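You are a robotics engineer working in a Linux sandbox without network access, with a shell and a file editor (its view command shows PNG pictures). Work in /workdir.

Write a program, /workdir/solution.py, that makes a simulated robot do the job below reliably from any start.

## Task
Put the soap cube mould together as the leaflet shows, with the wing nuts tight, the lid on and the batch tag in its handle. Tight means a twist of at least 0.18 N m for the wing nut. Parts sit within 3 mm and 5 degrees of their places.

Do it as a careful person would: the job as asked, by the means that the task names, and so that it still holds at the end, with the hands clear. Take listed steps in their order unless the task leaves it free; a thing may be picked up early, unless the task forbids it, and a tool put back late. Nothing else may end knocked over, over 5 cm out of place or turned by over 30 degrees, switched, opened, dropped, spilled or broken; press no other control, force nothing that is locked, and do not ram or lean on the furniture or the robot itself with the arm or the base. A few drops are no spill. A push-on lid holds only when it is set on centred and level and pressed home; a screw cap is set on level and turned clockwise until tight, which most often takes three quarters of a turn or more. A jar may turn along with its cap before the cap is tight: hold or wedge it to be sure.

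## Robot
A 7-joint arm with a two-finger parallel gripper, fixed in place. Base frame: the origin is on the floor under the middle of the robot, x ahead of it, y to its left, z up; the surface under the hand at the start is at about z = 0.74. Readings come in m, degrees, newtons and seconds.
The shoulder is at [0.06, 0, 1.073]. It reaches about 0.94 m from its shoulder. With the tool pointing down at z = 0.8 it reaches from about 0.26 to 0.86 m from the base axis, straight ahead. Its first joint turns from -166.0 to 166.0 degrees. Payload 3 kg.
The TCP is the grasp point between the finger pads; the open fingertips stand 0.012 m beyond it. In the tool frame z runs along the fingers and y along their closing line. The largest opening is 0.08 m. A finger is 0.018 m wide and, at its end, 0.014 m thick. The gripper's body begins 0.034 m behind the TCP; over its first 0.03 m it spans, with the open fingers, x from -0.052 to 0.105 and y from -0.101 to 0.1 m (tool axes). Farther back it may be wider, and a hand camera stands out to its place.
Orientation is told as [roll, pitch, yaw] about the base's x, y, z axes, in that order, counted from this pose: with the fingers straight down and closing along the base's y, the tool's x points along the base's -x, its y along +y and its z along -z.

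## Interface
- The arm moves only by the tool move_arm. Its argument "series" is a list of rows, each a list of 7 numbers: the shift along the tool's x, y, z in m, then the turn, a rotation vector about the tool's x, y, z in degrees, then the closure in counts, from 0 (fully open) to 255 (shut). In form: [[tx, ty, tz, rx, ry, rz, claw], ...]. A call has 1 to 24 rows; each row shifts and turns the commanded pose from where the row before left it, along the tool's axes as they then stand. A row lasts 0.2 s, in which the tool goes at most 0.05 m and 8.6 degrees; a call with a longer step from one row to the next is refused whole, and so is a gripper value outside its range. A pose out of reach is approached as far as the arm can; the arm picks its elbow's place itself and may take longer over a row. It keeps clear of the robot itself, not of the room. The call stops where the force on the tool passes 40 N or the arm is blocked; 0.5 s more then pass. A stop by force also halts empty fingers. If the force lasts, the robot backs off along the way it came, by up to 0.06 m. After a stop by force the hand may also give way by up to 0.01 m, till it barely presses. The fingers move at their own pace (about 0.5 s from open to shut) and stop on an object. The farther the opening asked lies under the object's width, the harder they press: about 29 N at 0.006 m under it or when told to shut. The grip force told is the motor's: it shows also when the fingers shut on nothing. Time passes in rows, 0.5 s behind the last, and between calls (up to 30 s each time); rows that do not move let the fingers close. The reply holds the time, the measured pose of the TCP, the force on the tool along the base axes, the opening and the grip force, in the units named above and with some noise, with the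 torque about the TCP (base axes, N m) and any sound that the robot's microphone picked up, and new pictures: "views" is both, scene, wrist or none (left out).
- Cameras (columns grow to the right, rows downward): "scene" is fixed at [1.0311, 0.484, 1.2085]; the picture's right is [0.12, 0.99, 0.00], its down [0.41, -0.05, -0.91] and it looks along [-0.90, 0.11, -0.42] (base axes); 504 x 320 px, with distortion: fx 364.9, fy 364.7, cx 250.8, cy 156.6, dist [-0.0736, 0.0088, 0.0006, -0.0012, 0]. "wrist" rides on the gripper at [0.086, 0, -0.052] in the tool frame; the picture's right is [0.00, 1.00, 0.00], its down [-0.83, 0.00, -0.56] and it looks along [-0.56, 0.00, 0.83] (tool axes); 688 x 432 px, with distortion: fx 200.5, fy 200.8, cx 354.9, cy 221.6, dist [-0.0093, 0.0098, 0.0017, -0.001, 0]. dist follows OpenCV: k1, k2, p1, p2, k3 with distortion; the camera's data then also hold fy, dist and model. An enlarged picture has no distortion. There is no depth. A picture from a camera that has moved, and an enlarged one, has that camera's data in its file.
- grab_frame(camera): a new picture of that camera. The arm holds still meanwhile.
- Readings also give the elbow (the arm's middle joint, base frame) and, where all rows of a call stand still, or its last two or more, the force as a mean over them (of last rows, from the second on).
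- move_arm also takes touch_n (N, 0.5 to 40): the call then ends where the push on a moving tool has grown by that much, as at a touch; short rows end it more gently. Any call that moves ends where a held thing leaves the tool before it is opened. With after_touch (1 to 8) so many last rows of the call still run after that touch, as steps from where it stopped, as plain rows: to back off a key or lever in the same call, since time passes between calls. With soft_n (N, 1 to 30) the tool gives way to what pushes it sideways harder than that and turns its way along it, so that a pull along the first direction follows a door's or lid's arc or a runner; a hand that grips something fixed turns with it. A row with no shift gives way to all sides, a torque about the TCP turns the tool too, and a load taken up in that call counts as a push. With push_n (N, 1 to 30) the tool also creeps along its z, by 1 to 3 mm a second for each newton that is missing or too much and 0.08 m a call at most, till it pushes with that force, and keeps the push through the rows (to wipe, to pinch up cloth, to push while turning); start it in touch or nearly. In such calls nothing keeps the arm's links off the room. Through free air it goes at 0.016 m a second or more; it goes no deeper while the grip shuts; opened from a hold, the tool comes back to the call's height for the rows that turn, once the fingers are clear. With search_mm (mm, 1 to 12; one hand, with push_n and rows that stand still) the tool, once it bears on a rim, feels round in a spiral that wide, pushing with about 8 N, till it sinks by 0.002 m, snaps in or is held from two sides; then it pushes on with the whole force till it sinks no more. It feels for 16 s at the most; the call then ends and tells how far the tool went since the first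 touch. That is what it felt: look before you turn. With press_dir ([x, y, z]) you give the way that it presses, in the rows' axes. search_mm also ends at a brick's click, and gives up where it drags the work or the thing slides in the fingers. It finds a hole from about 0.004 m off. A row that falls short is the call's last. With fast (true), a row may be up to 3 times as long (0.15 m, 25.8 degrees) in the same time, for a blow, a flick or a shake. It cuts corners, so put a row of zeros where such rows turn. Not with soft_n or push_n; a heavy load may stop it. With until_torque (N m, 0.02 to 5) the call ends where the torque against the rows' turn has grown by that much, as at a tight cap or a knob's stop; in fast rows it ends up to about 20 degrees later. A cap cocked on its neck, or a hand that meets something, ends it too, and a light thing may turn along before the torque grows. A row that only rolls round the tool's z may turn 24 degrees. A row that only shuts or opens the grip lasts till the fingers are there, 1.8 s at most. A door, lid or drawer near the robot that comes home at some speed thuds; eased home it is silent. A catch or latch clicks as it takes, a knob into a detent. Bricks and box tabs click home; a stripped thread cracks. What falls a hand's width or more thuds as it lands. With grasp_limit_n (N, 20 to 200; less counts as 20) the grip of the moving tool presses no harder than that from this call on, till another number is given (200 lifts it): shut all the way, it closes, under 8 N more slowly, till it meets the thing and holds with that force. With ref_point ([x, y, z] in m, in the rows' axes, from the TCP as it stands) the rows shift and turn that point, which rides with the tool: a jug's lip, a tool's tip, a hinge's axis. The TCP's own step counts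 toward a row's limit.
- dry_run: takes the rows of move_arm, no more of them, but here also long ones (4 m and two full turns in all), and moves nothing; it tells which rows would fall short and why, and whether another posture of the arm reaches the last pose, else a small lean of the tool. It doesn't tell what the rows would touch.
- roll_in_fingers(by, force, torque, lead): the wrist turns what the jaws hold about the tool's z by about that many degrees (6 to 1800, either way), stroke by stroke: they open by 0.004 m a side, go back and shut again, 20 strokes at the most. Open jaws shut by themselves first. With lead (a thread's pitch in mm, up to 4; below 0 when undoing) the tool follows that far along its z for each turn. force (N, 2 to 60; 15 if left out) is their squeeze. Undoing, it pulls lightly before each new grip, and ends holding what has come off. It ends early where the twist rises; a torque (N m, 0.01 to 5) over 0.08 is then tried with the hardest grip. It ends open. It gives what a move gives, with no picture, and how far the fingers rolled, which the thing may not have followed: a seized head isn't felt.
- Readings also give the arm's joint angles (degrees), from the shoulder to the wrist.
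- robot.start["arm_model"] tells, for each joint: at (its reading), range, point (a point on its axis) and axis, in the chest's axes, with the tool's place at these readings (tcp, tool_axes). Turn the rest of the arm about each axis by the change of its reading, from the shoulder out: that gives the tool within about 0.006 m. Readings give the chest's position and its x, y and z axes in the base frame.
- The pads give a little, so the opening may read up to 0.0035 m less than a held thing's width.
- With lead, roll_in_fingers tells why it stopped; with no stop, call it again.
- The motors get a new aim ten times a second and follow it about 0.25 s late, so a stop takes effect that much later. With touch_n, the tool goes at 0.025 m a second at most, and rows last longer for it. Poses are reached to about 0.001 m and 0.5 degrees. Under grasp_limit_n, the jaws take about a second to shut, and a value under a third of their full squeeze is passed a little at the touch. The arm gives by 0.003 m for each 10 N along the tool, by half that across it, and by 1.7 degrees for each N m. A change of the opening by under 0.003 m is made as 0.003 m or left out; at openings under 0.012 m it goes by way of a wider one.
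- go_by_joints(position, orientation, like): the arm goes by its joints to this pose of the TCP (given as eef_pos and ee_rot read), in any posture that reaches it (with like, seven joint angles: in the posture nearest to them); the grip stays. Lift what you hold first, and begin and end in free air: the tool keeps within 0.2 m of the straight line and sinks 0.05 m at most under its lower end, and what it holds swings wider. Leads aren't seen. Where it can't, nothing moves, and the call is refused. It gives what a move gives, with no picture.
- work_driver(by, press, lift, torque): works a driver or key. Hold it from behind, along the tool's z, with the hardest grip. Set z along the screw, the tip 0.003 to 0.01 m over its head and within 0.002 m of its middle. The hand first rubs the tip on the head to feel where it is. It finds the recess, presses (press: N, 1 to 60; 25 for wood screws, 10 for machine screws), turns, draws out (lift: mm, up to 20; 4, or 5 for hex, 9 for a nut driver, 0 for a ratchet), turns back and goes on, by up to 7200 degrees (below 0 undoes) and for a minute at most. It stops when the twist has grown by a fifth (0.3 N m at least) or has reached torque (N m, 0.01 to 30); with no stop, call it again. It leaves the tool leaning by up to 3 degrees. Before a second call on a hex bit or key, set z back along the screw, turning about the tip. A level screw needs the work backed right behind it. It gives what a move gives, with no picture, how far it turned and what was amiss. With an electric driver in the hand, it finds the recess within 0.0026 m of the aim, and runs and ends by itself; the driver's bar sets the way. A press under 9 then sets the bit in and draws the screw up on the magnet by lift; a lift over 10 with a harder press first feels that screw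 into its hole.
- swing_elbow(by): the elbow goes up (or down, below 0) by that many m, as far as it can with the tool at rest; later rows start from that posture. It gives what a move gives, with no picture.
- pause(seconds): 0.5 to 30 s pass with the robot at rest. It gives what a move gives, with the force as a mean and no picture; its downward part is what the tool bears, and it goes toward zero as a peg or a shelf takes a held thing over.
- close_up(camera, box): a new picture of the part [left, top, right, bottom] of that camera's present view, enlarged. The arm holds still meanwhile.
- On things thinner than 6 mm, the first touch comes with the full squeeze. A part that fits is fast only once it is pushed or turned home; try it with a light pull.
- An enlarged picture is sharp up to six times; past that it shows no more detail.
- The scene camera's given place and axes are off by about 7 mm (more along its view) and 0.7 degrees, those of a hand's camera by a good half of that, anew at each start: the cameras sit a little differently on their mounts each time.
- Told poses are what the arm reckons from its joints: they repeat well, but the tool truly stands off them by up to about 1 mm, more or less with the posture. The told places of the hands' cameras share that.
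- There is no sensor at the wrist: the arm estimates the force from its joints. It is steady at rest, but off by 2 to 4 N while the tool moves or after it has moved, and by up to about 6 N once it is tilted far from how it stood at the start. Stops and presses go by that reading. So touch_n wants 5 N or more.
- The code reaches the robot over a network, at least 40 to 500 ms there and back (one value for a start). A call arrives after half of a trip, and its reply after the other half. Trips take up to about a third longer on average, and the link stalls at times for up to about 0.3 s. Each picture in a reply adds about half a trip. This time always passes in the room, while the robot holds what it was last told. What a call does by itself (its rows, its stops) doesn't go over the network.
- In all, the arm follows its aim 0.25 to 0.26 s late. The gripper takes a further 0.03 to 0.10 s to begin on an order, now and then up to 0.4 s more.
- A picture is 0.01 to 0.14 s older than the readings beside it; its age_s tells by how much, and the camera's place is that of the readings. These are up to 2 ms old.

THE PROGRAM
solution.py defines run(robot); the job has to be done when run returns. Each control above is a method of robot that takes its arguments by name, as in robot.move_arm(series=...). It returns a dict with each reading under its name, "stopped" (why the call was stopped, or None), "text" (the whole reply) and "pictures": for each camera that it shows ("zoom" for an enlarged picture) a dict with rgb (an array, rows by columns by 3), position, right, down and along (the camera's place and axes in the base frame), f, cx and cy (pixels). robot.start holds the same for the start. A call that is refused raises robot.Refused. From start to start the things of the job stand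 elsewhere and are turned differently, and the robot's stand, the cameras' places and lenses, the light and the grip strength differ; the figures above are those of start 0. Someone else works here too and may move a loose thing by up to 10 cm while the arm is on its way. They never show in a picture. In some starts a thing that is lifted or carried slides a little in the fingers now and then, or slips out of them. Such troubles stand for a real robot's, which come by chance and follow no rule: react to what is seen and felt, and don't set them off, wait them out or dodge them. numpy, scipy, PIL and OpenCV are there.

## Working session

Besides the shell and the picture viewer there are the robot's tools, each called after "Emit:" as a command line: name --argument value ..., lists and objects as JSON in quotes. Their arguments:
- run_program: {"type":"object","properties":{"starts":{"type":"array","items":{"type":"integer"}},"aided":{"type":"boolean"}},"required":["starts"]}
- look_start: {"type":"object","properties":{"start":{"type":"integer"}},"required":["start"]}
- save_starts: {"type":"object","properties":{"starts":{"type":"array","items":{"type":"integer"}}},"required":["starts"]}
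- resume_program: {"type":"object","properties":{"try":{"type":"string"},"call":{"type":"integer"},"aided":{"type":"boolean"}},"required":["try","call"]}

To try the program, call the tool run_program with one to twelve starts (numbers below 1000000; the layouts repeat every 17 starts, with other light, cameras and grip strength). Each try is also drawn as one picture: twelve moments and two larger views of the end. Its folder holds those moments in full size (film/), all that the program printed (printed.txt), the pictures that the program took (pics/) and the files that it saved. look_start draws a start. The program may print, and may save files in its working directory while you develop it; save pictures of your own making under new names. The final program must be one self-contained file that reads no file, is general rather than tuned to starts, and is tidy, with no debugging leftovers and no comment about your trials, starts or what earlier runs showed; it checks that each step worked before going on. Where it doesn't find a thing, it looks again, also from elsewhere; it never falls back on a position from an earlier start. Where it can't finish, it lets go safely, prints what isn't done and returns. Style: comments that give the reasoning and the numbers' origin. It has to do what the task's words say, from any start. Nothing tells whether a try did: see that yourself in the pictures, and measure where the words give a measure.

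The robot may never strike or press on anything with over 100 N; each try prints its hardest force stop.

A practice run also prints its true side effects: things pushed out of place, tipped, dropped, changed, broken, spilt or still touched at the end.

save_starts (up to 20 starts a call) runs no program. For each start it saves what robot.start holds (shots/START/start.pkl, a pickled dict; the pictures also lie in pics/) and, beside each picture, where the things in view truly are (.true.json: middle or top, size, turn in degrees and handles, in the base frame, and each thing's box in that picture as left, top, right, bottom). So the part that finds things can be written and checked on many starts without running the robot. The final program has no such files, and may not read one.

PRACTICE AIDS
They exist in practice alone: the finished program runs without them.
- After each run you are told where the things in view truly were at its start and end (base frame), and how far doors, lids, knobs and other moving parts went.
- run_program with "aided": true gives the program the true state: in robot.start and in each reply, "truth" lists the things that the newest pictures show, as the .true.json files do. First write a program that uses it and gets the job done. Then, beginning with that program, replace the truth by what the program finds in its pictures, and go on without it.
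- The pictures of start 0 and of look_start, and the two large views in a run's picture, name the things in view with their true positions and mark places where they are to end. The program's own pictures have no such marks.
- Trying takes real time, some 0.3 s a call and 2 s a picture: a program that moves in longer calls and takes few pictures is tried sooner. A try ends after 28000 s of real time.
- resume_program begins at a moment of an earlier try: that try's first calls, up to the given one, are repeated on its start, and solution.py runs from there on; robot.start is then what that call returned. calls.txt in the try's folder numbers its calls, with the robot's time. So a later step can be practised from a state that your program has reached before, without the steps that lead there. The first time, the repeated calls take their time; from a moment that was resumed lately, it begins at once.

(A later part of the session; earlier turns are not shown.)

```bash
cd /workdir && cat src/e_find.py src/f_plan.py
```

```text
# ------------------------------------------------------------------------------ finding the things

# The colours of faces that point up, against the white of the base's liner, as the logarithms of
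# red / green, blue / green and green. Light and shade change the first two by about 0.04 only.
TONES = {BASE: (0.42, -0.29, -0.73), LONG_WALL: (0.1, -0.19, -0.06), SHORT_WALL: (0.1, -0.19, -0.06),
         LONG_DIVIDER: (0, 0, 0), SHORT_DIVIDER: (-0.36, 0.34, -0.5), BAR: (0.19, -0.08, -1.0),
         LID: (0.44, -0.27, -0.9), TAG: (0.1, -0.6, -0.04)}
# The height of each part's top face, and a line along it that has the part's colour: (half length, y), all in mm.
TOP_FACES = {BASE: (0, 100, 75), LONG_WALL: (50, 110, 0), SHORT_WALL: (50, 60, 0), LONG_DIVIDER: (44, 100, 0),
             SHORT_DIVIDER: (44, 60, 0), BAR: (10, 55, 0), LID: (LID_HEIGHT, 42, 6), TAG: (50, 34, 0)}


class LevelMap:
    """Views laid onto one level plane. What lies in that plane falls on the same spot in all of them."""
    PITCH = 2 * MM

    def __init__(self, views, frame, half_size):
        self.corner = frame @ shift(*np.negative(half_size))
        x, y = np.meshgrid(*(np.arange(-half, half, self.PITCH) for half in half_size))
        self.points = apply(frame, np.stack([x, y, 0 * x], axis=-1))
        self.colours, weights, edges = [], [], []
        for view in views:
            pixels = view.project(self.points)
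            colours = view.sample(pixels)
            # The sixth power leaves each spot to the two or three views that are nearest to it.
            weights.append(view.shows(pixels) / np.sum((self.points - view.eye) ** 2, axis=-1) ** 3)
            # An edge is kept as its doubled direction, which is the same for dark to light and light to dark.
            down, across = np.gradient(colours, axis=(0, 1))
            doubled = np.sum((across + 1j * down) ** 2, axis=-1) / (np.linalg.norm(colours, axis=-1) + 40) ** 2
            edges.append(doubled / (np.abs(doubled) + 0.04 ** 2))
            self.colours.append(colours)
        self.weights = np.array(weights) / (np.sum(weights, axis=0) + 1e-9)
        self.edges = np.sum(self.weights * edges, axis=0)

    def likeness(self, tone, white, tolerance=0.1):
        """How like this colour each spot is, 0 to 1."""
        red, green, blue = np.moveaxis(np.log((np.array(self.colours) + 2) / white), -1, 0)
        misfit = ((red - green - tone[0]) ** 2 + (blue - green - tone[1]) ** 2) / tolerance ** 2 + ((green - tone[2]) / 0.5) ** 2
        return np.sum(self.weights * np.exp(-0.5 * misfit), axis=0).astype(np.float32)

    def outside(self, likeness):
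        """How far each spot lies outside the outline of the largest patch of a colour."""
        patches, _ = ndimage.label(ndimage.uniform_filter(likeness, 5) > 0.4)
        if not patches.any():
            raise Trouble('the table was not seen')
        outline = ConvexHull(self.points[patches == 1 + np.argmax(np.bincount(patches.ravel())[1:])][:, :2]).equations
        return np.max(self.points[..., :2] @ outline[:, :2].T + outline[:, 2], axis=-1)

    def mean_over(self, chart, points, values):
        """For each spot: the mean of the chart at these points around it, each times its value."""
        cells = np.rint(points[:, 1::-1] / self.PITCH).astype(int)
        half = np.abs(cells).max(axis=0)
        kernel = np.zeros(2 * half + 1, np.float32)
        np.add.at(kernel, tuple((cells + half).T), values / len(cells))
        return cv2.filter2D(chart, -1, kernel, borderType=cv2.BORDER_CONSTANT)

    def guesses(self, shape, white, tolerance=0.1):
        """Places for a part whose top face lies in this plane, the likeliest first."""
        level, half_length, y = np.array(TOP_FACES[shape]) * MM
        on_top = (np.abs(shape.points[:, 2] - level) < MM) & (shape.reaches[:, 2] == 0)
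        outline, along = shape.points[on_top], shape.reaches[on_top]
        # An edge's colour step lies across it, hence the minus.
        facing = -np.cos(2 * np.arctan2(along[:, 1], along[:, 0]))
        inside = np.array(list(itertools.product(np.linspace(-half_length, half_length, 15), (-y, y), [0])))
        likeness = self.likeness(TONES[shape], white, tolerance)
        # The ends of the face move by 3 mm from one yaw to the next.
        yaws = np.linspace(0, 180, 2 * int(np.pi / 2 * np.abs(outline[:, 0]).max() / (3 * MM)), endpoint=False)
        best, best_yaw = np.zeros(likeness.shape), np.zeros(likeness.shape)
        for yaw in yaws:
            edges = np.real(self.edges * np.exp(-2j * np.radians(yaw))).astype(np.float32)
            score = (self.mean_over(edges, apply(turn('z', yaw), outline), facing)
                     * self.mean_over(likeness, apply(turn('z', yaw), inside), 1.0))
            best_yaw[score > best] = yaw
            best = np.maximum(best, score)
        while best.max() > 0.04:
            spot = np.unravel_index(np.argmax(best), best.shape)
            place = standing(self.points[spot] - (0, 0, level), yaw_of(self.corner) + best_yaw[spot])
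            yield place
            best[np.all(np.abs(apply(inv(place), self.points)[..., :2]) < (half_length / 2, 0.012), axis=-1)] = 0


def nearest_views(views, place, count):
    showing = [view for view in views if view.inside(view.project(place[:3, 3]))]
    return sorted(showing, key=lambda view: np.linalg.norm(view.eye - place[:3, 3]))[:count]


def fit_standing(part, views, others):
    """Fits a part that stands on the table. A wall's grooves tell which way round it is; a plate leans in its rack."""
    spread = (0.005, 0.005, 0.7 * MM, 3 if part.shape in RACKED else 0.2, 0.3, 1.5)
    ways = BOTH_WAYS if part.shape in (LONG_WALL, SHORT_WALL) else BOTH_WAYS[:1]
    others = [*others, Part(RACK, part.place)] if part.shape in RACKED else others
    fits = (fit_part(Part(part.shape, part.place @ way), views, spread, (0.009, 0.009, 0, 0, 0, 2), others) for way in ways)
    return max(fits, key=lambda fit: fit.support)


def find_parts(shape, views, floor, half_size, white, known):
    """The parts of a shape that stand on this floor (a pose) and in no known part, the clearest first."""
    chart, known = LevelMap(views, raised(floor, TOP_FACES[shape][0] * MM), half_size), list(known)
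    for place in itertools.islice(chart.guesses(shape, white), 10):
        if Part(shape, place).gap_to(known) > -MM:
            fit = fit_standing(Part(shape, place), nearest_views(views, place, 2), known)
            if fit.support > 0.6:
                known.append(Part(shape, upright(fit.place)))
                yield known[-1]


MAT_THICKNESS, REST_HEIGHT, RACK_HEIGHT = 9 * MM, 8 * MM, 12 * MM
STEEL, MAT, TABLE_TOP = (0, 0, -0.5), (-0.24, -0.04, -0.8), (0.18, -0.28, -0.4)
NUT_MIDDLE = shift(z=9 * MM)
NUT_HULL = NUT.points[ConvexHull(NUT.points).vertices]


class Ground:
    """What a round of views shows of the table: its heights, the bare spots of the mat, and where nuts may be."""

    def __init__(self, views, floor, half_size, white, known):
        chart = LevelMap(views, floor, half_size)
        mat, table = (chart.likeness(tone, white, 0.07) for tone in (MAT, TABLE_TOP))
        ground = np.maximum(mat, table)
        # What isn't the colour of the ground there is taken for a rack, except along the blurred rims.
        off_table, off_mat = chart.outside(ground), chart.outside(mat)
        covered = (ndimage.median_filter(np.where(off_mat < -0.008, mat, ground), 5) < 0.3) & (off_table < -0.008)
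        heights = np.select([off_table > 0.003, covered, off_mat > 0.003], [-1, RACK_HEIGHT, -MAT_THICKNESS])
        self.chart, self.heights = chart, ndimage.maximum_filter(heights, 7)
        # A bare spot has 20 mm of mat all round; its room is how far the nearest higher thing is.
        bare, room = (ndimage.distance_transform_edt(level)[::8, ::8] * chart.PITCH for level in (self.heights == 0, self.heights <= 0))
        self.bare, self.room = chart.points[::8, ::8][bare > 0.02], room[bare > 0.02]
        # A nut is a small grey patch with mat or table all round it, rather than part of a large thing.
        ring = np.array([turn('z', angle)[:3, 0] * 0.026 for angle in range(0, 360, 10)])
        score = ndimage.gaussian_filter(chart.likeness(STEEL, white, 0.07), 5 * MM / chart.PITCH)
        score *= chart.mean_over(ground, ring, 1.0) ** 2 * np.where(ndimage.grey_opening(heights, 30) > 0, 0.3, 1)
        self.spots = []
        while score.max() > 0.06:
            spot = chart.points[np.unravel_index(np.argmax(score), score.shape)]
            hidden = any(view.hidden(spot[None], np.concatenate([view.hand, *map(Part.solids, known)]))
                         for view in nearest_views(views, pose(spot), 1))
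            if not hidden and not any(part.stands_over(spot, 0.004) for part in known):
                self.spots.append(spot)
            score[np.linalg.norm(chart.points - spot, axis=-1) < 0.018] = 0

    def headroom(self, points):
        """How far the points stay over the ground, at the least."""
        cells = np.rint(apply(inv(self.chart.corner), points)[:, 1::-1] / self.chart.PITCH).astype(int)
        return np.min(points[:, 2] - self.chart.corner[2, 3] - self.heights[tuple(np.clip(cells, 0, np.subtract(self.heights.shape, 1)).T)])


def nut_turns(pitch):
    """All the ways that a nut may lie, about `pitch` degrees apart."""
    for tilt in np.linspace(0, 180, round(180 / pitch) + 1):
        for side in np.linspace(0, 360, max(1, round(360 / pitch * np.sin(np.radians(tilt)))), endpoint=False):
            for spin in np.arange(0, 180, pitch):
                yield turn('z', side) @ turn('y', tilt) @ turn('z', spin)


def fit_nut(views, spot, levels, others):
    """A nut near this spot, however it lies, with its lowest point at one of these levels.

    Every way of lying gets votes from the edges in the views; the best few are then fitted.
    """
    slides = np.array(list(itertools.product(*[np.linspace(-0.012, 0.012, 15)] * 2, np.array(levels) - levels[0])))
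    charts = []
    for view in views:
        per_mm = view.focal[0] * MM / np.linalg.norm(spot - view.eye)
        down, across = np.gradient(cv2.GaussianBlur(view.rgb, None, 0.3 * per_mm), axis=(0, 1))
        doubled = np.sum((across + 1j * down) ** 2, axis=-1) * (per_mm / (np.linalg.norm(view.rgb, axis=-1) + 40)) ** 2
        edges = ndimage.gaussian_filter(doubled / (np.abs(doubled) + 0.08 ** 2), 0.5 * per_mm).astype(np.complex64)
        charts.append((view, edges, np.rint(view.project(spot + slides) - view.project(spot)).astype(int)))
    ranked = []
    for way in nut_turns(13):
        place = shift(*(spot - apply(way, NUT_MIDDLE[:3, 3]))) @ way
        place = raised(place, levels[0] - apply(place, NUT_HULL)[:, 2].min())
        votes = np.zeros(len(slides))
        for view, edges, offsets in charts:
            middles, halves = NUT.edges(apply(inv(place), view.eye))
            pixels = view.project(apply(place, middles))
            along = (view.project(apply(place, middles + halves)) - pixels) @ (1, 1j)
            seen = ~view.hidden(apply(place, middles), Part(NUT, place).solids())
            column, row = np.clip(np.rint(pixels[seen]).astype(int) + offsets[:, None], 0, view.extent - 1).T
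            # A piece that finds no edge counts against the way, or the one with the most pieces would win.
            votes += np.real(-np.conj(along[seen] ** 2) / np.abs(along[seen] ** 2 + 1e-9) @ edges[row, column]) - 0.2 * seen.sum()
        ranked.append((votes.max(), shift(*slides[np.argmax(votes)]) @ place))
    ranked.sort(key=lambda entry: -entry[0])
    fits = [refit_nut(place, views, others) for _, place in ranked[:12]]
    return max(fits, key=lambda fit: fit.found(fit.parts)[0] - 0.35 * fit.found(fit.parts)[1])


def refit_nut(place, views, others):
    for _ in range(2):
        fit = Fit(views, [Freedom([Part(NUT, place)], (0.002, 0.002, 0.002, 8, 8, 8), pivot=place @ NUT_MIDDLE)], others)
        place = fit.place
    return fit


# ------------------------------------------------------------------------------- seats and grasps

BOTH_WAYS = (np.eye(4), turn('z', 180))


class Seat:
    """Where a part belongs on the base (mm, degrees), the kind of part that guides it there, and the
    height at which it meets that guide. A part without grooves may go in either way round."""

    def __init__(self, shape, position, yaw, guide, entry, either_way=False):
        self.shape, self.guide, self.entry = shape, guide, (entry - position[2]) * MM
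        self.place = standing(np.array(position) * MM, yaw)
        # Where it has passed all that can catch it. The studs have a ledge 12 mm under their tips.
        self.past = self.entry - (0.017 if guide is BASE else 0.008)
        self.ways = BOTH_WAYS if either_way else BOTH_WAYS[:1]


LID_LEVEL = LINER + DIVIDER_HEIGHT  # its ribs rest on the dividers
# The leaflet's steps. Of a pair the far one goes first. The short walls aim 0.3 mm inward, at the lead-in.
WALLS_AND_DIVIDERS = [
    *(Seat(LONG_WALL, (0, side * STUD_Y, 0), 90 - 90 * side, BASE, STUD_TOP) for side in (1, -1)),
    *(Seat(SHORT_WALL, (side * (END_GROOVE_X - 0.3), 0, 0), -90 * side, LONG_WALL, WALL_HEIGHT) for side in (1, -1)),
    *(Seat(LONG_DIVIDER, (0, y, LINER), 0, SHORT_WALL, WALL_HEIGHT, True) for y in CROSS_Y[::-1]),
    *(Seat(SHORT_DIVIDER, (x, 0, LINER), 90, LONG_WALL, WALL_HEIGHT, True) for x in CROSS_X)]
BARS = [Seat(BAR, (side * STUD_X, 0, WALL_HEIGHT), 90, BASE, STUD_TOP, True) for side in (1, -1)]
NUTS = [Seat(NUT, (i * STUD_X, j * STUD_Y, WALL_HEIGHT + BAR_HEIGHT), 0, BASE, STUD_TOP)
        for i, j in ((1, 1), (-1, -1), (-1, 1), (1, -1))]
LID_AND_TAG = [Seat(LID, (0, 0, LID_LEVEL), 0, BASE, WALL_HEIGHT + BAR_HEIGHT, True),
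               Seat(TAG, (0, 0, LID_LEVEL + LID_HEIGHT - SLOT_DEPTH), 0, LID, LID_LEVEL + LID_HEIGHT, True)]

# How each part is held (mm): the width between the pads, the TCP's height over the part's foot, and how
# far off the middle the grasp may be. The pads lie 12 to 17 mm deep; on a bar they stay over the short wall.
HOLDS = {LONG_WALL: (20, 45, 30), SHORT_WALL: (11.7, 46, 45), LONG_DIVIDER: (3, 42, 80), SHORT_DIVIDER: (3, 42, 40),
         BAR: (35.8, 13.7, 20), LID: (19, 30, 30), TAG: (2.2, 48, 20)}
RACKED, RACK_LEAN = (LONG_DIVIDER, SHORT_DIVIDER, TAG), 12  # the slots are 5.7 mm wide and 12 mm deep


class Grasp:
    """The tool on a part: `along` it from its middle, the camera at one end or the other, pitched about
    the closing line. For more reach it may come rolled over; the part then lines up with the pads.
    For more room under the hand it may grip `higher` than is usual."""

    def __init__(self, shape, along, end, pitch, roll, higher):
        self.shape, self.along, self.end, self.pitch, self.roll = shape, along, end, pitch, roll
        self.width, self.height = HOLDS[shape][0] * MM, HOLDS[shape][1] * MM + higher
        self.opening = self.width + 11 * MM
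        self.awkwardness = (along / 0.04) ** 2 + (pitch / 9) ** 2 + (roll / 3) ** 2 + higher / MM

    @property
    def tool(self):
        """The tool in the frame of the part that it holds."""
        return shift(self.along, 0, self.height) @ turn('y', self.pitch) @ turn('z', self.end) @ DOWN

    def at(self, place):
        """The tool's pose for taking the part. A plate leans with it, about the middle of its rack's slot."""
        lean = np.clip(self.roll, -RACK_LEAN, RACK_LEAN) if self.shape in RACKED else 0
        leaning = place @ shift(z=4 * MM) @ turn('x', lean) @ shift(z=self.height - 4 * MM)
        return leaning @ turn('x', self.roll - lean) @ shift(z=-self.height) @ self.tool


@functools.lru_cache
def grasps_for(shape):
    rolls, highers = (range(-18, 19, 2), (0, 4 * MM)) if shape is not BAR else ((0,), (0,))
    grid = itertools.product(np.linspace(-1, 1, 11) * HOLDS[shape][2] * MM, (0, 180), range(-28, 29, 4), rolls, highers)
    return [Grasp(shape, *choice) for choice in grid]


def hand_gap(tool, opening, parts):
    near = [part for part in parts if distance(part.place, tool) < 0.3]
    return Part(draw_hand(round(opening / MM)), tool).gap_to(near)


def grasps_on(arm, part, around):
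    """The grasps on a part that the arm reaches with the hand clear of the parts around, the plainest first."""
    # With the camera at one end the last joint may be near its stop, which leaves it no room to go on.
    cramped = {end: max(0, 30 - arm.wrist_room(part.place @ turn('z', end) @ DOWN)) for end in (0, 180)}
    for grasp in sorted(grasps_for(part.shape), key=lambda grasp: grasp.awkwardness + cramped[grasp.end] / 5):
        tool = grasp.at(part.place)
        if arm.reaches(tool) and hand_gap(tool, grasp.opening, around) > 1.5 * MM:
            yield grasp


def plan(arm, part, target, ways, entry, around):
    """The plainest grasp that also serves at the target, with the way round that the part goes there."""
    # Of two ways round, the one with the smaller swing keeps the part's ends off the surroundings.
    ways = sorted(ways, key=lambda way: abs(wrap(yaw_of(target @ way) - yaw_of(part.place))))
    for grasp in grasps_on(arm, part, around):
        for way in ways:
            tool = target @ way @ grasp.tool
            if arm.reaches(tool) and arm.reaches(raised(tool, entry + 5 * MM)) and hand_gap(tool, grasp.opening, around) > MM:
                return grasp, way
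    raise Trouble(f'no grasp on the {part.shape.name} is within reach')
```

```bash
cd /workdir && cat src/g_bench.py src/h_build.py
```

```text
# ------------------------------------------------------------------------------ keeping track of things

KIT = {LONG_WALL: 2, LID: 1, BAR: 2, TAG: 1, SHORT_DIVIDER: 4, SHORT_WALL: 2, LONG_DIVIDER: 2, NUT: 4}
# The kit is laid out along the base, mostly in front of it. The search takes in the table's whole length.
FIELD_MIDDLE, FIELD = shift(y=-0.05), (0.66, 0.32)


class Bench:
    """What is known of the things on the table, and the looks that keep that up to date."""

    def __init__(self, arm):
        self.arm, self.base, self.mat = arm, None, None
        self.white = np.full(3, 160.0)  # a usual white, until the liner has been seen
        self.loose = []  # parts on the table, in the robot's frame
        self.built = []  # parts in the mould, in the base's frame
        self.ground, self.rounds = None, 0

    def mould(self, base=None):
        base = self.base if base is None else base
        return [Part(BASE, base), *(Part(part.shape, base @ part.place) for part in self.built)]

    def outline(self):
        return apply(self.base, BASE.corners())

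    def around(self, part=None):
        return [other for other in self.loose if other is not part] + self.mould()

    def look_down(self, point, yaw, away=0.36):
        """A wide view from straight above a point, or none if the arm can't get there."""
        arm = self.arm
        try:
            arm.travel(arm.viewpoint(point, yaw, away, lean=20, slant=0))
        except Trouble:
            return []
        corners = [(i * 0.7 * away, j * 1.1 * away, 0) for i in (-1, 1) for j in (-1, 1)]
        return [arm.look(apply(standing(point, yaw), corners))]

    def find_base(self):
        """The scene camera says roughly where the base is; failing that, the hand camera goes round."""
        arm = self.arm
        level = TABLE + MAT_THICKNESS + BASE_HEIGHT * MM
        in_reach = shift(*arm.shoulder[:2], level)
        bearings = arm.bearing(arm.tool[:3, 3]) + np.array([0, 40, -40, 80, -80])
        overviews = (view for bearing in bearings
                     for view in self.look_down(apply(in_reach @ turn('z', bearing), (0.6, 0, 0)), bearing, 0.42))
        for overview in itertools.chain([View(arm.lenses['scene'], arm.room_camera)], overviews):
            for guess in itertools.islice(LevelMap([overview], in_reach, (0.9, 0.9)).guesses(BASE, self.white, 0.2), 2):
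                views = self.look_down(guess[:3, 3], arm.bearing(guess[:3, 3]))
                for place in itertools.islice(LevelMap(views, guess, (0.25, 0.25)).guesses(BASE, self.white, 0.2), 1):
                    fit = fit_part(Part(BASE, place), views, (0.01, 0.01, 0.01, 1, 1, 2), (0.008, 0.008, 0.012, 0, 0, 2))
                    dbg('base', guess[:3, 3] * 1e3, yaw_of(guess), fit.place[:3, 3] * 1e3, yaw_of(fit.place), fit.support)
                    if fit.support > 0.6:
                        # Both ways round are alike; its y is taken to point away from the robot.
                        across = arm.bearing(place[:3, 3]) - 90
                        self.base = standing(fit.place[:3, 3], across + wrap(yaw_of(fit.place) - across, 180))
                        return
        raise Trouble('the base was not found')

    def calibrate(self):
        """Six views of the base, turned and leaning against each other, show how the hand camera sits."""
        arm, views = self.arm, []
        for yaw, lean, slant in ((0, 0, 20), (0, 20, 0), (90, -20, 42), (90, 0, 20), (180, 20, 0), (180, 0, 20)):
            with contextlib.suppress(Trouble):
                arm.travel(arm.viewpoint(self.base[:3, 3], yaw_of(self.base) + yaw, 0.26, lean, slant))
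                views.append(arm.look(self.outline()))
        base, arm.mount = calibrate(views, self.base, arm.mount)
        self.base = upright(base)
        self.mat = raised(self.base, -BASE_HEIGHT * MM)
        liner = apply(self.base, np.outer(np.linspace(-0.08, 0.08, 21), (1, 0, 0)))
        self.white = np.median([view.sample(view.project(liner)[None]) for view in views], axis=(0, 1, 2))
        view = arm.look_from_room(apply(self.base, 1.3 * BASE.corners()))
        spread = (0.01, 0.01, 0.01, 0.7, 0.7, 0.7)
        fit = fit_part(Part(BASE, self.base), [view], spread, (0.025, 0.025, 0.02, 0, 0, 0))
        fit = fit_part(Part(BASE, fit.place), [view], spread, (0.004, 0.004, 0.004, 0, 0, 1.5))
        dbg('room camera', mmdeg(to_step(inv(self.base) @ fit.place)), fit.support, self.white)
        if fit.support > 0.4:
            arm.room_camera = self.base @ inv(fit.place) @ arm.room_camera

    def find_mould(self):
        """Finds the mould again, which someone may have pushed. It is known by its long walls, if it has any."""
        views = self.look_down(self.base[:3, 3], yaw_of(self.base) + 90, 0.4)
        marks = [part for part in self.built if part.shape is LONG_WALL] or [Part(BASE, np.eye(4))]
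        chart = LevelMap(views, raised(self.base, TOP_FACES[marks[0].shape][0] * MM), (0.32, 0.28))
        guesses = [place @ way @ inv(mark.place) for place in itertools.islice(chart.guesses(marks[0].shape, self.white), 3)
                   for way in BOTH_WAYS for mark in marks]
        fits = [Fit(views, [Freedom(self.mould(base), (0.005, 0.005, 0.001, 0.15, 0.15, 2), (0.008, 0.008, 0, 0, 0, 2))])
                for base in [self.base, *guesses] if abs(wrap(yaw_of(base) - yaw_of(self.base))) < 90]
        best = max(fits, key=lambda fit: fit.support)
        dbg('  mould again', mmdeg(to_step(inv(self.base) @ best.place)), [round(fit.support, 2) for fit in fits])
        if best.support < 0.4:
            raise Trouble('the mould was not found again')
        self.base = standing((*best.place[:2, 3], self.base[2, 3]), yaw_of(best.place))

    def look_round(self):
        """A row of views along the table. Every other round is taken from between and beyond the last one's places."""
        self.rounds += 1
        xs, y = ((-0.36, -0.18, 0, 0.18, 0.36), -0.07) if self.rounds % 2 else ((-0.42, -0.27, -0.09, 0.09, 0.27, 0.45), -0.11)
        return [view for x in xs for view in self.look_down(apply(self.mat, (x, y, 0)), yaw_of(self.mat) + 90)]

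    def missing(self, shape):
        return KIT[shape] - sum(part.shape is shape for part in self.built + self.loose)

    def survey(self, with_nuts=False):
        """Finds the parts that aren't in the mould yet. Nuts need a closer look, which waits till they are wanted."""
        views = []
        for _ in range(2):
            views += self.look_round()
            self.loose = []
            for shape in (shape for shape in KIT if shape is not NUT):
                # A bar lies on its rests or on the other bar; what has been moved may be off the mat.
                levels = (REST_HEIGHT, REST_HEIGHT + BAR_HEIGHT * MM, 0, -MAT_THICKNESS) if shape is BAR else (0, -MAT_THICKNESS)
                found = (part for level in levels for part in
                         find_parts(shape, views, raised(self.mat @ FIELD_MIDDLE, level), FIELD, self.white, self.around()))
                for part in itertools.islice(found, self.missing(shape)):
                    self.loose.append(part)
            if with_nuts:
                self.ground = Ground(views, self.mat @ FIELD_MIDDLE, FIELD, self.white, self.around())
                dbg('spots', *[apply(inv(self.base), spot)[:2].round(3) * 1e3 for spot in self.ground.spots[:7]])
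                spots = (spot for spot in self.ground.spots[:7] if not any(part.stands_over(spot, 0.008) for part in self.loose))
                for nut in itertools.islice(filter(None, map(self.measure_nut, spots)), self.missing(NUT)):
                    self.loose.append(nut)
            dbg('survey', len(views), 'views, missing', [shape.name for shape in KIT if self.missing(shape)])
            if not any(self.missing(shape) for shape in KIT if with_nuts or shape is not NUT):
                return

    def measure_nut(self, spot, levels=None):
        """The nut at this spot, from two views 40 degrees apart; None if there is none."""
        arm, views = self.arm, []
        for side in (-45, 45):
            arm.travel(arm.viewpoint(spot, arm.bearing(spot) + side, 0.28, slant=28))
            views.append(arm.look(spot + 0.035 * np.r_[np.eye(3), -np.eye(3)]))
        if levels is None:
            levels = self.mat[2, 3] - np.array([1, 0.5, 0]) * MAT_THICKNESS
        fit = fit_nut(views, spot, levels, self.around())
        dbg('  nut', fit.place[:3, 3] * 1e3, 'tilt', tilt_of(fit.place), 'xtilt', np.degrees(np.arcsin(fit.place[2, 0])), 'yaw', yaw_of(fit.place), 'low', apply(fit.place, NUT_HULL)[:, 2].min() * 1e3, fit.support)
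        return Part(NUT, fit.place) if fit.support > 0.6 else None

    def look_at_mould(self, part):
        """Both cameras on the mould and one more part; each sees well across the other's line of sight."""
        points = np.concatenate([self.outline(), part.corners()])
        return [self.arm.look(points), self.arm.look_from_room(points)]

    def fit_mould(self, views, freedom, least=0.35):
        """Fits the mould and one more part together, so that the cameras' errors cancel between them."""
        mould = self.mould()
        freedoms = [Freedom(mould, (0.003, 0.003, 0.001, 0.15, 0.15, 1), (0.004, 0.004, 0, 0, 0, 1))]
        freedoms += [Freedom(mould + freedom.parts, (0.001, 0.001, 0.001, 0.15, 0.15, 0.15), view=view) for view in views[1:]]
        # Built parts have some 0.6 mm of play.
        freedoms += [Freedom([part], (0.3 * MM, 0.3 * MM, 0, 0, 0, 0.12)) for part in mould[1:]]
        fit = Fit(views, [*freedoms, freedom])
        dbg('  mould', mmdeg(freedoms[0].step), fit.support_of(mould), '| part', mmdeg(freedom.step), fit.support_of(freedom.parts), fit.found(freedom.parts)[1])
        if fit.support_of(mould) < least:
            raise Trouble('the mould is not where it was')
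        return fit

    def adopt(self, fit):
        """Keeps what a fit found of the mould. Returns the base as the hand camera saw it; the height
        and level that are kept are the calibrated ones."""
        base = fit.place
        for part, seen in zip(self.built, fit.parts[1:]):
            part.place = inv(base) @ fit.place_of(seen)
        self.base = standing((*base[:2, 3], self.base[2, 3]), yaw_of(base))
        return base

    def bring(self, shape, in_hand, place):
        """Brings a held part to this place in the base's frame, wherever the mould is by now, and sees both."""
        arm = self.arm
        arm.travel(arm.within_reach(self.base @ place @ inv(in_hand)))
        # In its place the mould shows 0.8 of its edges or more, until the lid is on; shifted along itself, up to 0.7.
        with contextlib.suppress(Trouble):
            return self.see_in_hand(shape, in_hand, least=0.45 if shape is TAG else 0.75)
        self.find_mould()
        arm.travel(arm.within_reach(self.base @ place @ inv(in_hand)))
        return self.see_in_hand(shape, in_hand)

    def see_in_hand(self, shape, in_hand, least=0.35):
        """The base as the hand camera sees it, and the held part's pose in the tool's frame.

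        Mostly a part is where it was gripped. It can also have slid between the pads; that is only
        believed where it explains clearly more edges.
        """
        views = self.look_at_mould(Part(shape, self.arm.tool @ in_hand))
        tool = views[0].tool
        best, most = None, 0
        # Each guess is a turn between the pads and how far to search from there.
        for swing, search in ((0, None), (0, (0.01, 0, 0.01, 0, 8, 0)), *((swing, (0.01, 0, 0.01, 0, 8, 0)) for swing in (14, -14, 28, -28))):
            if swing and best.support_of(best.parts[-1:]) > 0.65:
                break
            held = Part(shape, tool @ turn('y', swing) @ in_hand)
            slack, swivel = (0.006, 5) if search else (0.7 * MM, 0.4)
            fit = self.fit_mould(views, Freedom([held], (slack, 0.7 * MM, slack, 0.5, swivel, 0.5), search, tool), least)
            if best is None or fit.found([held])[0] > 1.05 * most + 2:
                best, most = fit, fit.found([held])[0]
        if best.support_of(best.parts[-1:]) < 0.45:
            raise Trouble(f'the {shape.name} is not seen in the hand')
        return self.adopt(best), inv(tool) @ best.place_of(best.parts[-1])

    def target(self, seat):
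        """The seat on the base, with each of its ends carried along by the guide that is nearest to it."""
        guides = [part for part in self.built if part.shape is seat.guide]
        if not guides:
            return seat.place
        ends = apply(seat.place, np.outer((-0.5, 0.5), (seat.shape.size[0], 0, 0)))
        for end in ends:
            guide = min(guides, key=lambda part: np.linalg.norm(part.seat[:3, 3] - end))
            end[:] = apply(guide.place @ inv(guide.seat), end)
        return standing((*ends.mean(axis=0)[:2], seat.place[2, 3]), heading(ends[1] - ends[0]))


# ------------------------------------------------------------------------- parts that drop into place

class Builder:
    """Takes the parts that drop into their seats, and puts them there."""
    TOUCH = 10  # N; the force reading wanders by up to 4 N in a move
    # A part that catches is lifted a little and let down again, off by these (mm, mm, degrees). The arm
    # meets a pose to about 0.5 mm, which is about the play.
    NUDGES = 2 * ((0, 0, 0), (0, 0, 0), (0, 0, 0), (0, 0.7, 0), (0, -0.7, 0), (0.7, 0, 0), (-0.7, 0, 0), (0, 0, 0.4),
                  (0, 0, -0.4), (0.7, 0.7, 0), (-0.7, -0.7, 0), (0.7, -0.7, 0), (-0.7, 0.7, 0))

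    def __init__(self, arm, bench):
        self.arm, self.bench = arm, bench
        self.doubted = set()  # the kinds of part that seemed shifted, and have been searched for since

    def make_room(self):
        """Beside a standing wall the hand can't get down to a bar, so such a bar is laid on the other one first."""
        arm, bench = self.arm, self.bench
        walls = [Part(seat.shape, bench.base @ seat.place) for seat in WALLS_AND_DIVIDERS if seat.shape is LONG_WALL]
        bars = [part for part in bench.loose if part.shape is BAR]
        shut_in = [bar for bar in bars if not any(grasps_on(arm, bar, walls))]
        if len(shut_in) != 1 or len(bars) != 2:
            return
        bar, lower = shut_in[0], next(part for part in bars if part not in shut_in)
        target = raised(lower.place, BAR_HEIGHT * MM)
        grasp, way = plan(arm, bar, target, BOTH_WAYS, 0, bench.around(bar))
        self.take(bar, grasp)
        tool = target @ way @ grasp.tool
        arm.travel(raised(tool, 0.01))
        arm.move(raised(tool, -2 * MM), speed=0.025, touch_n=6)
        arm.release()
        bar.place = target @ way

    def put_in(self, seat):
        bench = self.bench
        target = bench.base @ bench.target(seat)

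        def effort(part):
            """The upper of two stacked parts goes first, then the one that needs no turning round, then the nearest."""
            swing = min(abs(wrap(yaw_of(target @ way) - yaw_of(part.place))) for way in seat.ways)
            return -round((part.place[2, 3] - bench.mat[2, 3]) / 0.009), swing > 120, distance(part.place, target)

        part = min((part for part in bench.loose if part.shape is seat.shape), key=effort, default=None)
        if part is None:
            raise Trouble(f'no {seat.shape.name} was found')
        grasp, way = plan(self.arm, part, target, seat.ways, seat.entry, bench.around(part))
        dbg('=====', seat.shape.name, 'grasp', round(grasp.along * 1e3), grasp.pitch, grasp.roll, 'yaw', round(tool_yaw(grasp.at(part.place))), 'way', yaw_of(way), 't', self.arm.reply['t'])
        self.take(part, grasp)
        bench.loose.remove(part)
        self.insert(seat, way, inv(grasp.tool))
        self.arm.release()
        self.check(seat, way)

    def take(self, part, grasp):
        arm, tool = self.arm, grasp.at(part.place)
        # A last look, from over everything and from beside the part: seen edge on, a plate doesn't show where it ends.
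        lookouts = (shift(*side * part.place[:3, 1]) @ raised(tool, self.bench.mat[2, 3] + 0.13 - tool[2, 3]) for side in (-0.05, 0.05))
        arm.travel(arm.within_reach(min(lookouts, key=lambda pose: abs(arm.spare_reach(pose) - arm.EASY_SPARE))), tool)
        arm.jaws(0.05)
        fit = fit_standing(part, [arm.look(part.corners())], self.bench.around(part))
        dbg('  part ', mmdeg(fit.freedoms[0].step), fit.support, fit.cross_support, len(fit.weights))
        shifted = fit.cross_support < 0.66 and part.shape not in self.doubted
        if shifted or fit.support < 0.6 or abs(wrap(yaw_of(fit.place) - yaw_of(part.place))) > 90:
            self.doubted.add(part.shape)
            raise Trouble(f'the {part.shape.name} is not where it was')
        part.place = upright(fit.place)
        tool = grasp.at(part.place)
        arm.jaws(grasp.opening + 0.08 * np.sin(np.radians(abs(grasp.roll))))
        above = map(arm.within_reach, (raised(tool, 0.07), tool @ shift(z=-0.025)))
        if arm.move(*above) or arm.move(tool, speed=0.025, touch_n=self.TOUCH, rest=1):
            raise Trouble(f'the fingers met something beside the {part.shape.name}')
        arm.grip(grasp.opening)
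        arm.move(arm.within_reach(tool @ inv(grasp.tool) @ shift(z=0.025) @ grasp.tool), speed=0.04)
        dbg('  lifted', arm.opening * 1e3, arm.force, arm.torque)
        if not arm.holds(grasp.width):
            raise Trouble(f'the fingers missed the {part.shape.name}')

    def insert(self, seat, way, in_hand):
        """Lowers the held part into its seat.

        A part that catches at one end swivels between the pads under less force than the arm can feel.
        So it first goes slowly a little way into its guides, and goes on once both ends are seen to be in.
        """
        arm, bench = self.arm, self.bench
        ends = np.outer((-0.5, 0.5), (seat.shape.size[0], 0, 0))

        def tool_over(base, height, nudge=(0, 0, 0)):
            off = standing((nudge[0] * MM, nudge[1] * MM, height), nudge[2])
            return base @ bench.target(seat) @ off @ way @ inv(in_hand)

        def higher_end(base):
            return apply(inv(base @ seat.place) @ arm.tool @ in_hand, ends)[:, 2].max()

        base, in_hand = bench.bring(seat.shape, in_hand, raised(bench.target(seat), seat.entry + 0.02) @ way)
        for nudge in self.NUDGES:
            height = min(higher_end(base), seat.entry)
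            depth, speed = (-0.003, 0.025) if height < seat.past + 0.003 else (seat.past, 0.012)
            arm.move(arm.within_reach(tool_over(base, height + 0.003, nudge)), speed=0.06, rest=1)
            arm.move(tool_over(base, depth, nudge), speed=speed, touch_n=self.TOUCH)
            base, in_hand = bench.see_in_hand(seat.shape, in_hand)
            dbg('  down ', nudge, mmdeg(to_step(inv(base @ bench.target(seat) @ way) @ arm.tool @ in_hand)), arm.force)
            # The task allows 3 mm, and an end is measured to about 0.8 mm.
            if higher_end(base) < 2.2 * MM:
                return
        arm.move(arm.within_reach(raised(arm.aim, seat.entry + 0.01 - higher_end(base))), speed=0.05)
        raise Trouble(f'the {seat.shape.name} would not go in')

    def check(self, seat, way):
        arm, bench = self.arm, self.bench
        arm.move(arm.within_reach(raised(arm.aim, 0.03)), arm.overhead(arm.aim), rest=1)
        part = Part(seat.shape, bench.base @ bench.target(seat) @ way)
        fit = bench.fit_mould(bench.look_at_mould(part), Freedom([part], (0.001, 0.001, 0.001, 0.7, 0.7, 0.5)))
        found = inv(bench.adopt(fit)) @ fit.place_of(part)
        dbg('  check', mmdeg(to_step(inv(seat.place @ way) @ found)))
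        if fit.support_of([part]) < 0.45:
            raise Trouble(f'the {seat.shape.name} has not stayed in its seat')
        bench.built.append(Part(seat.shape, standing((*found[:2, 3], seat.place[2, 3]), yaw_of(found)), seat.place @ way))
```

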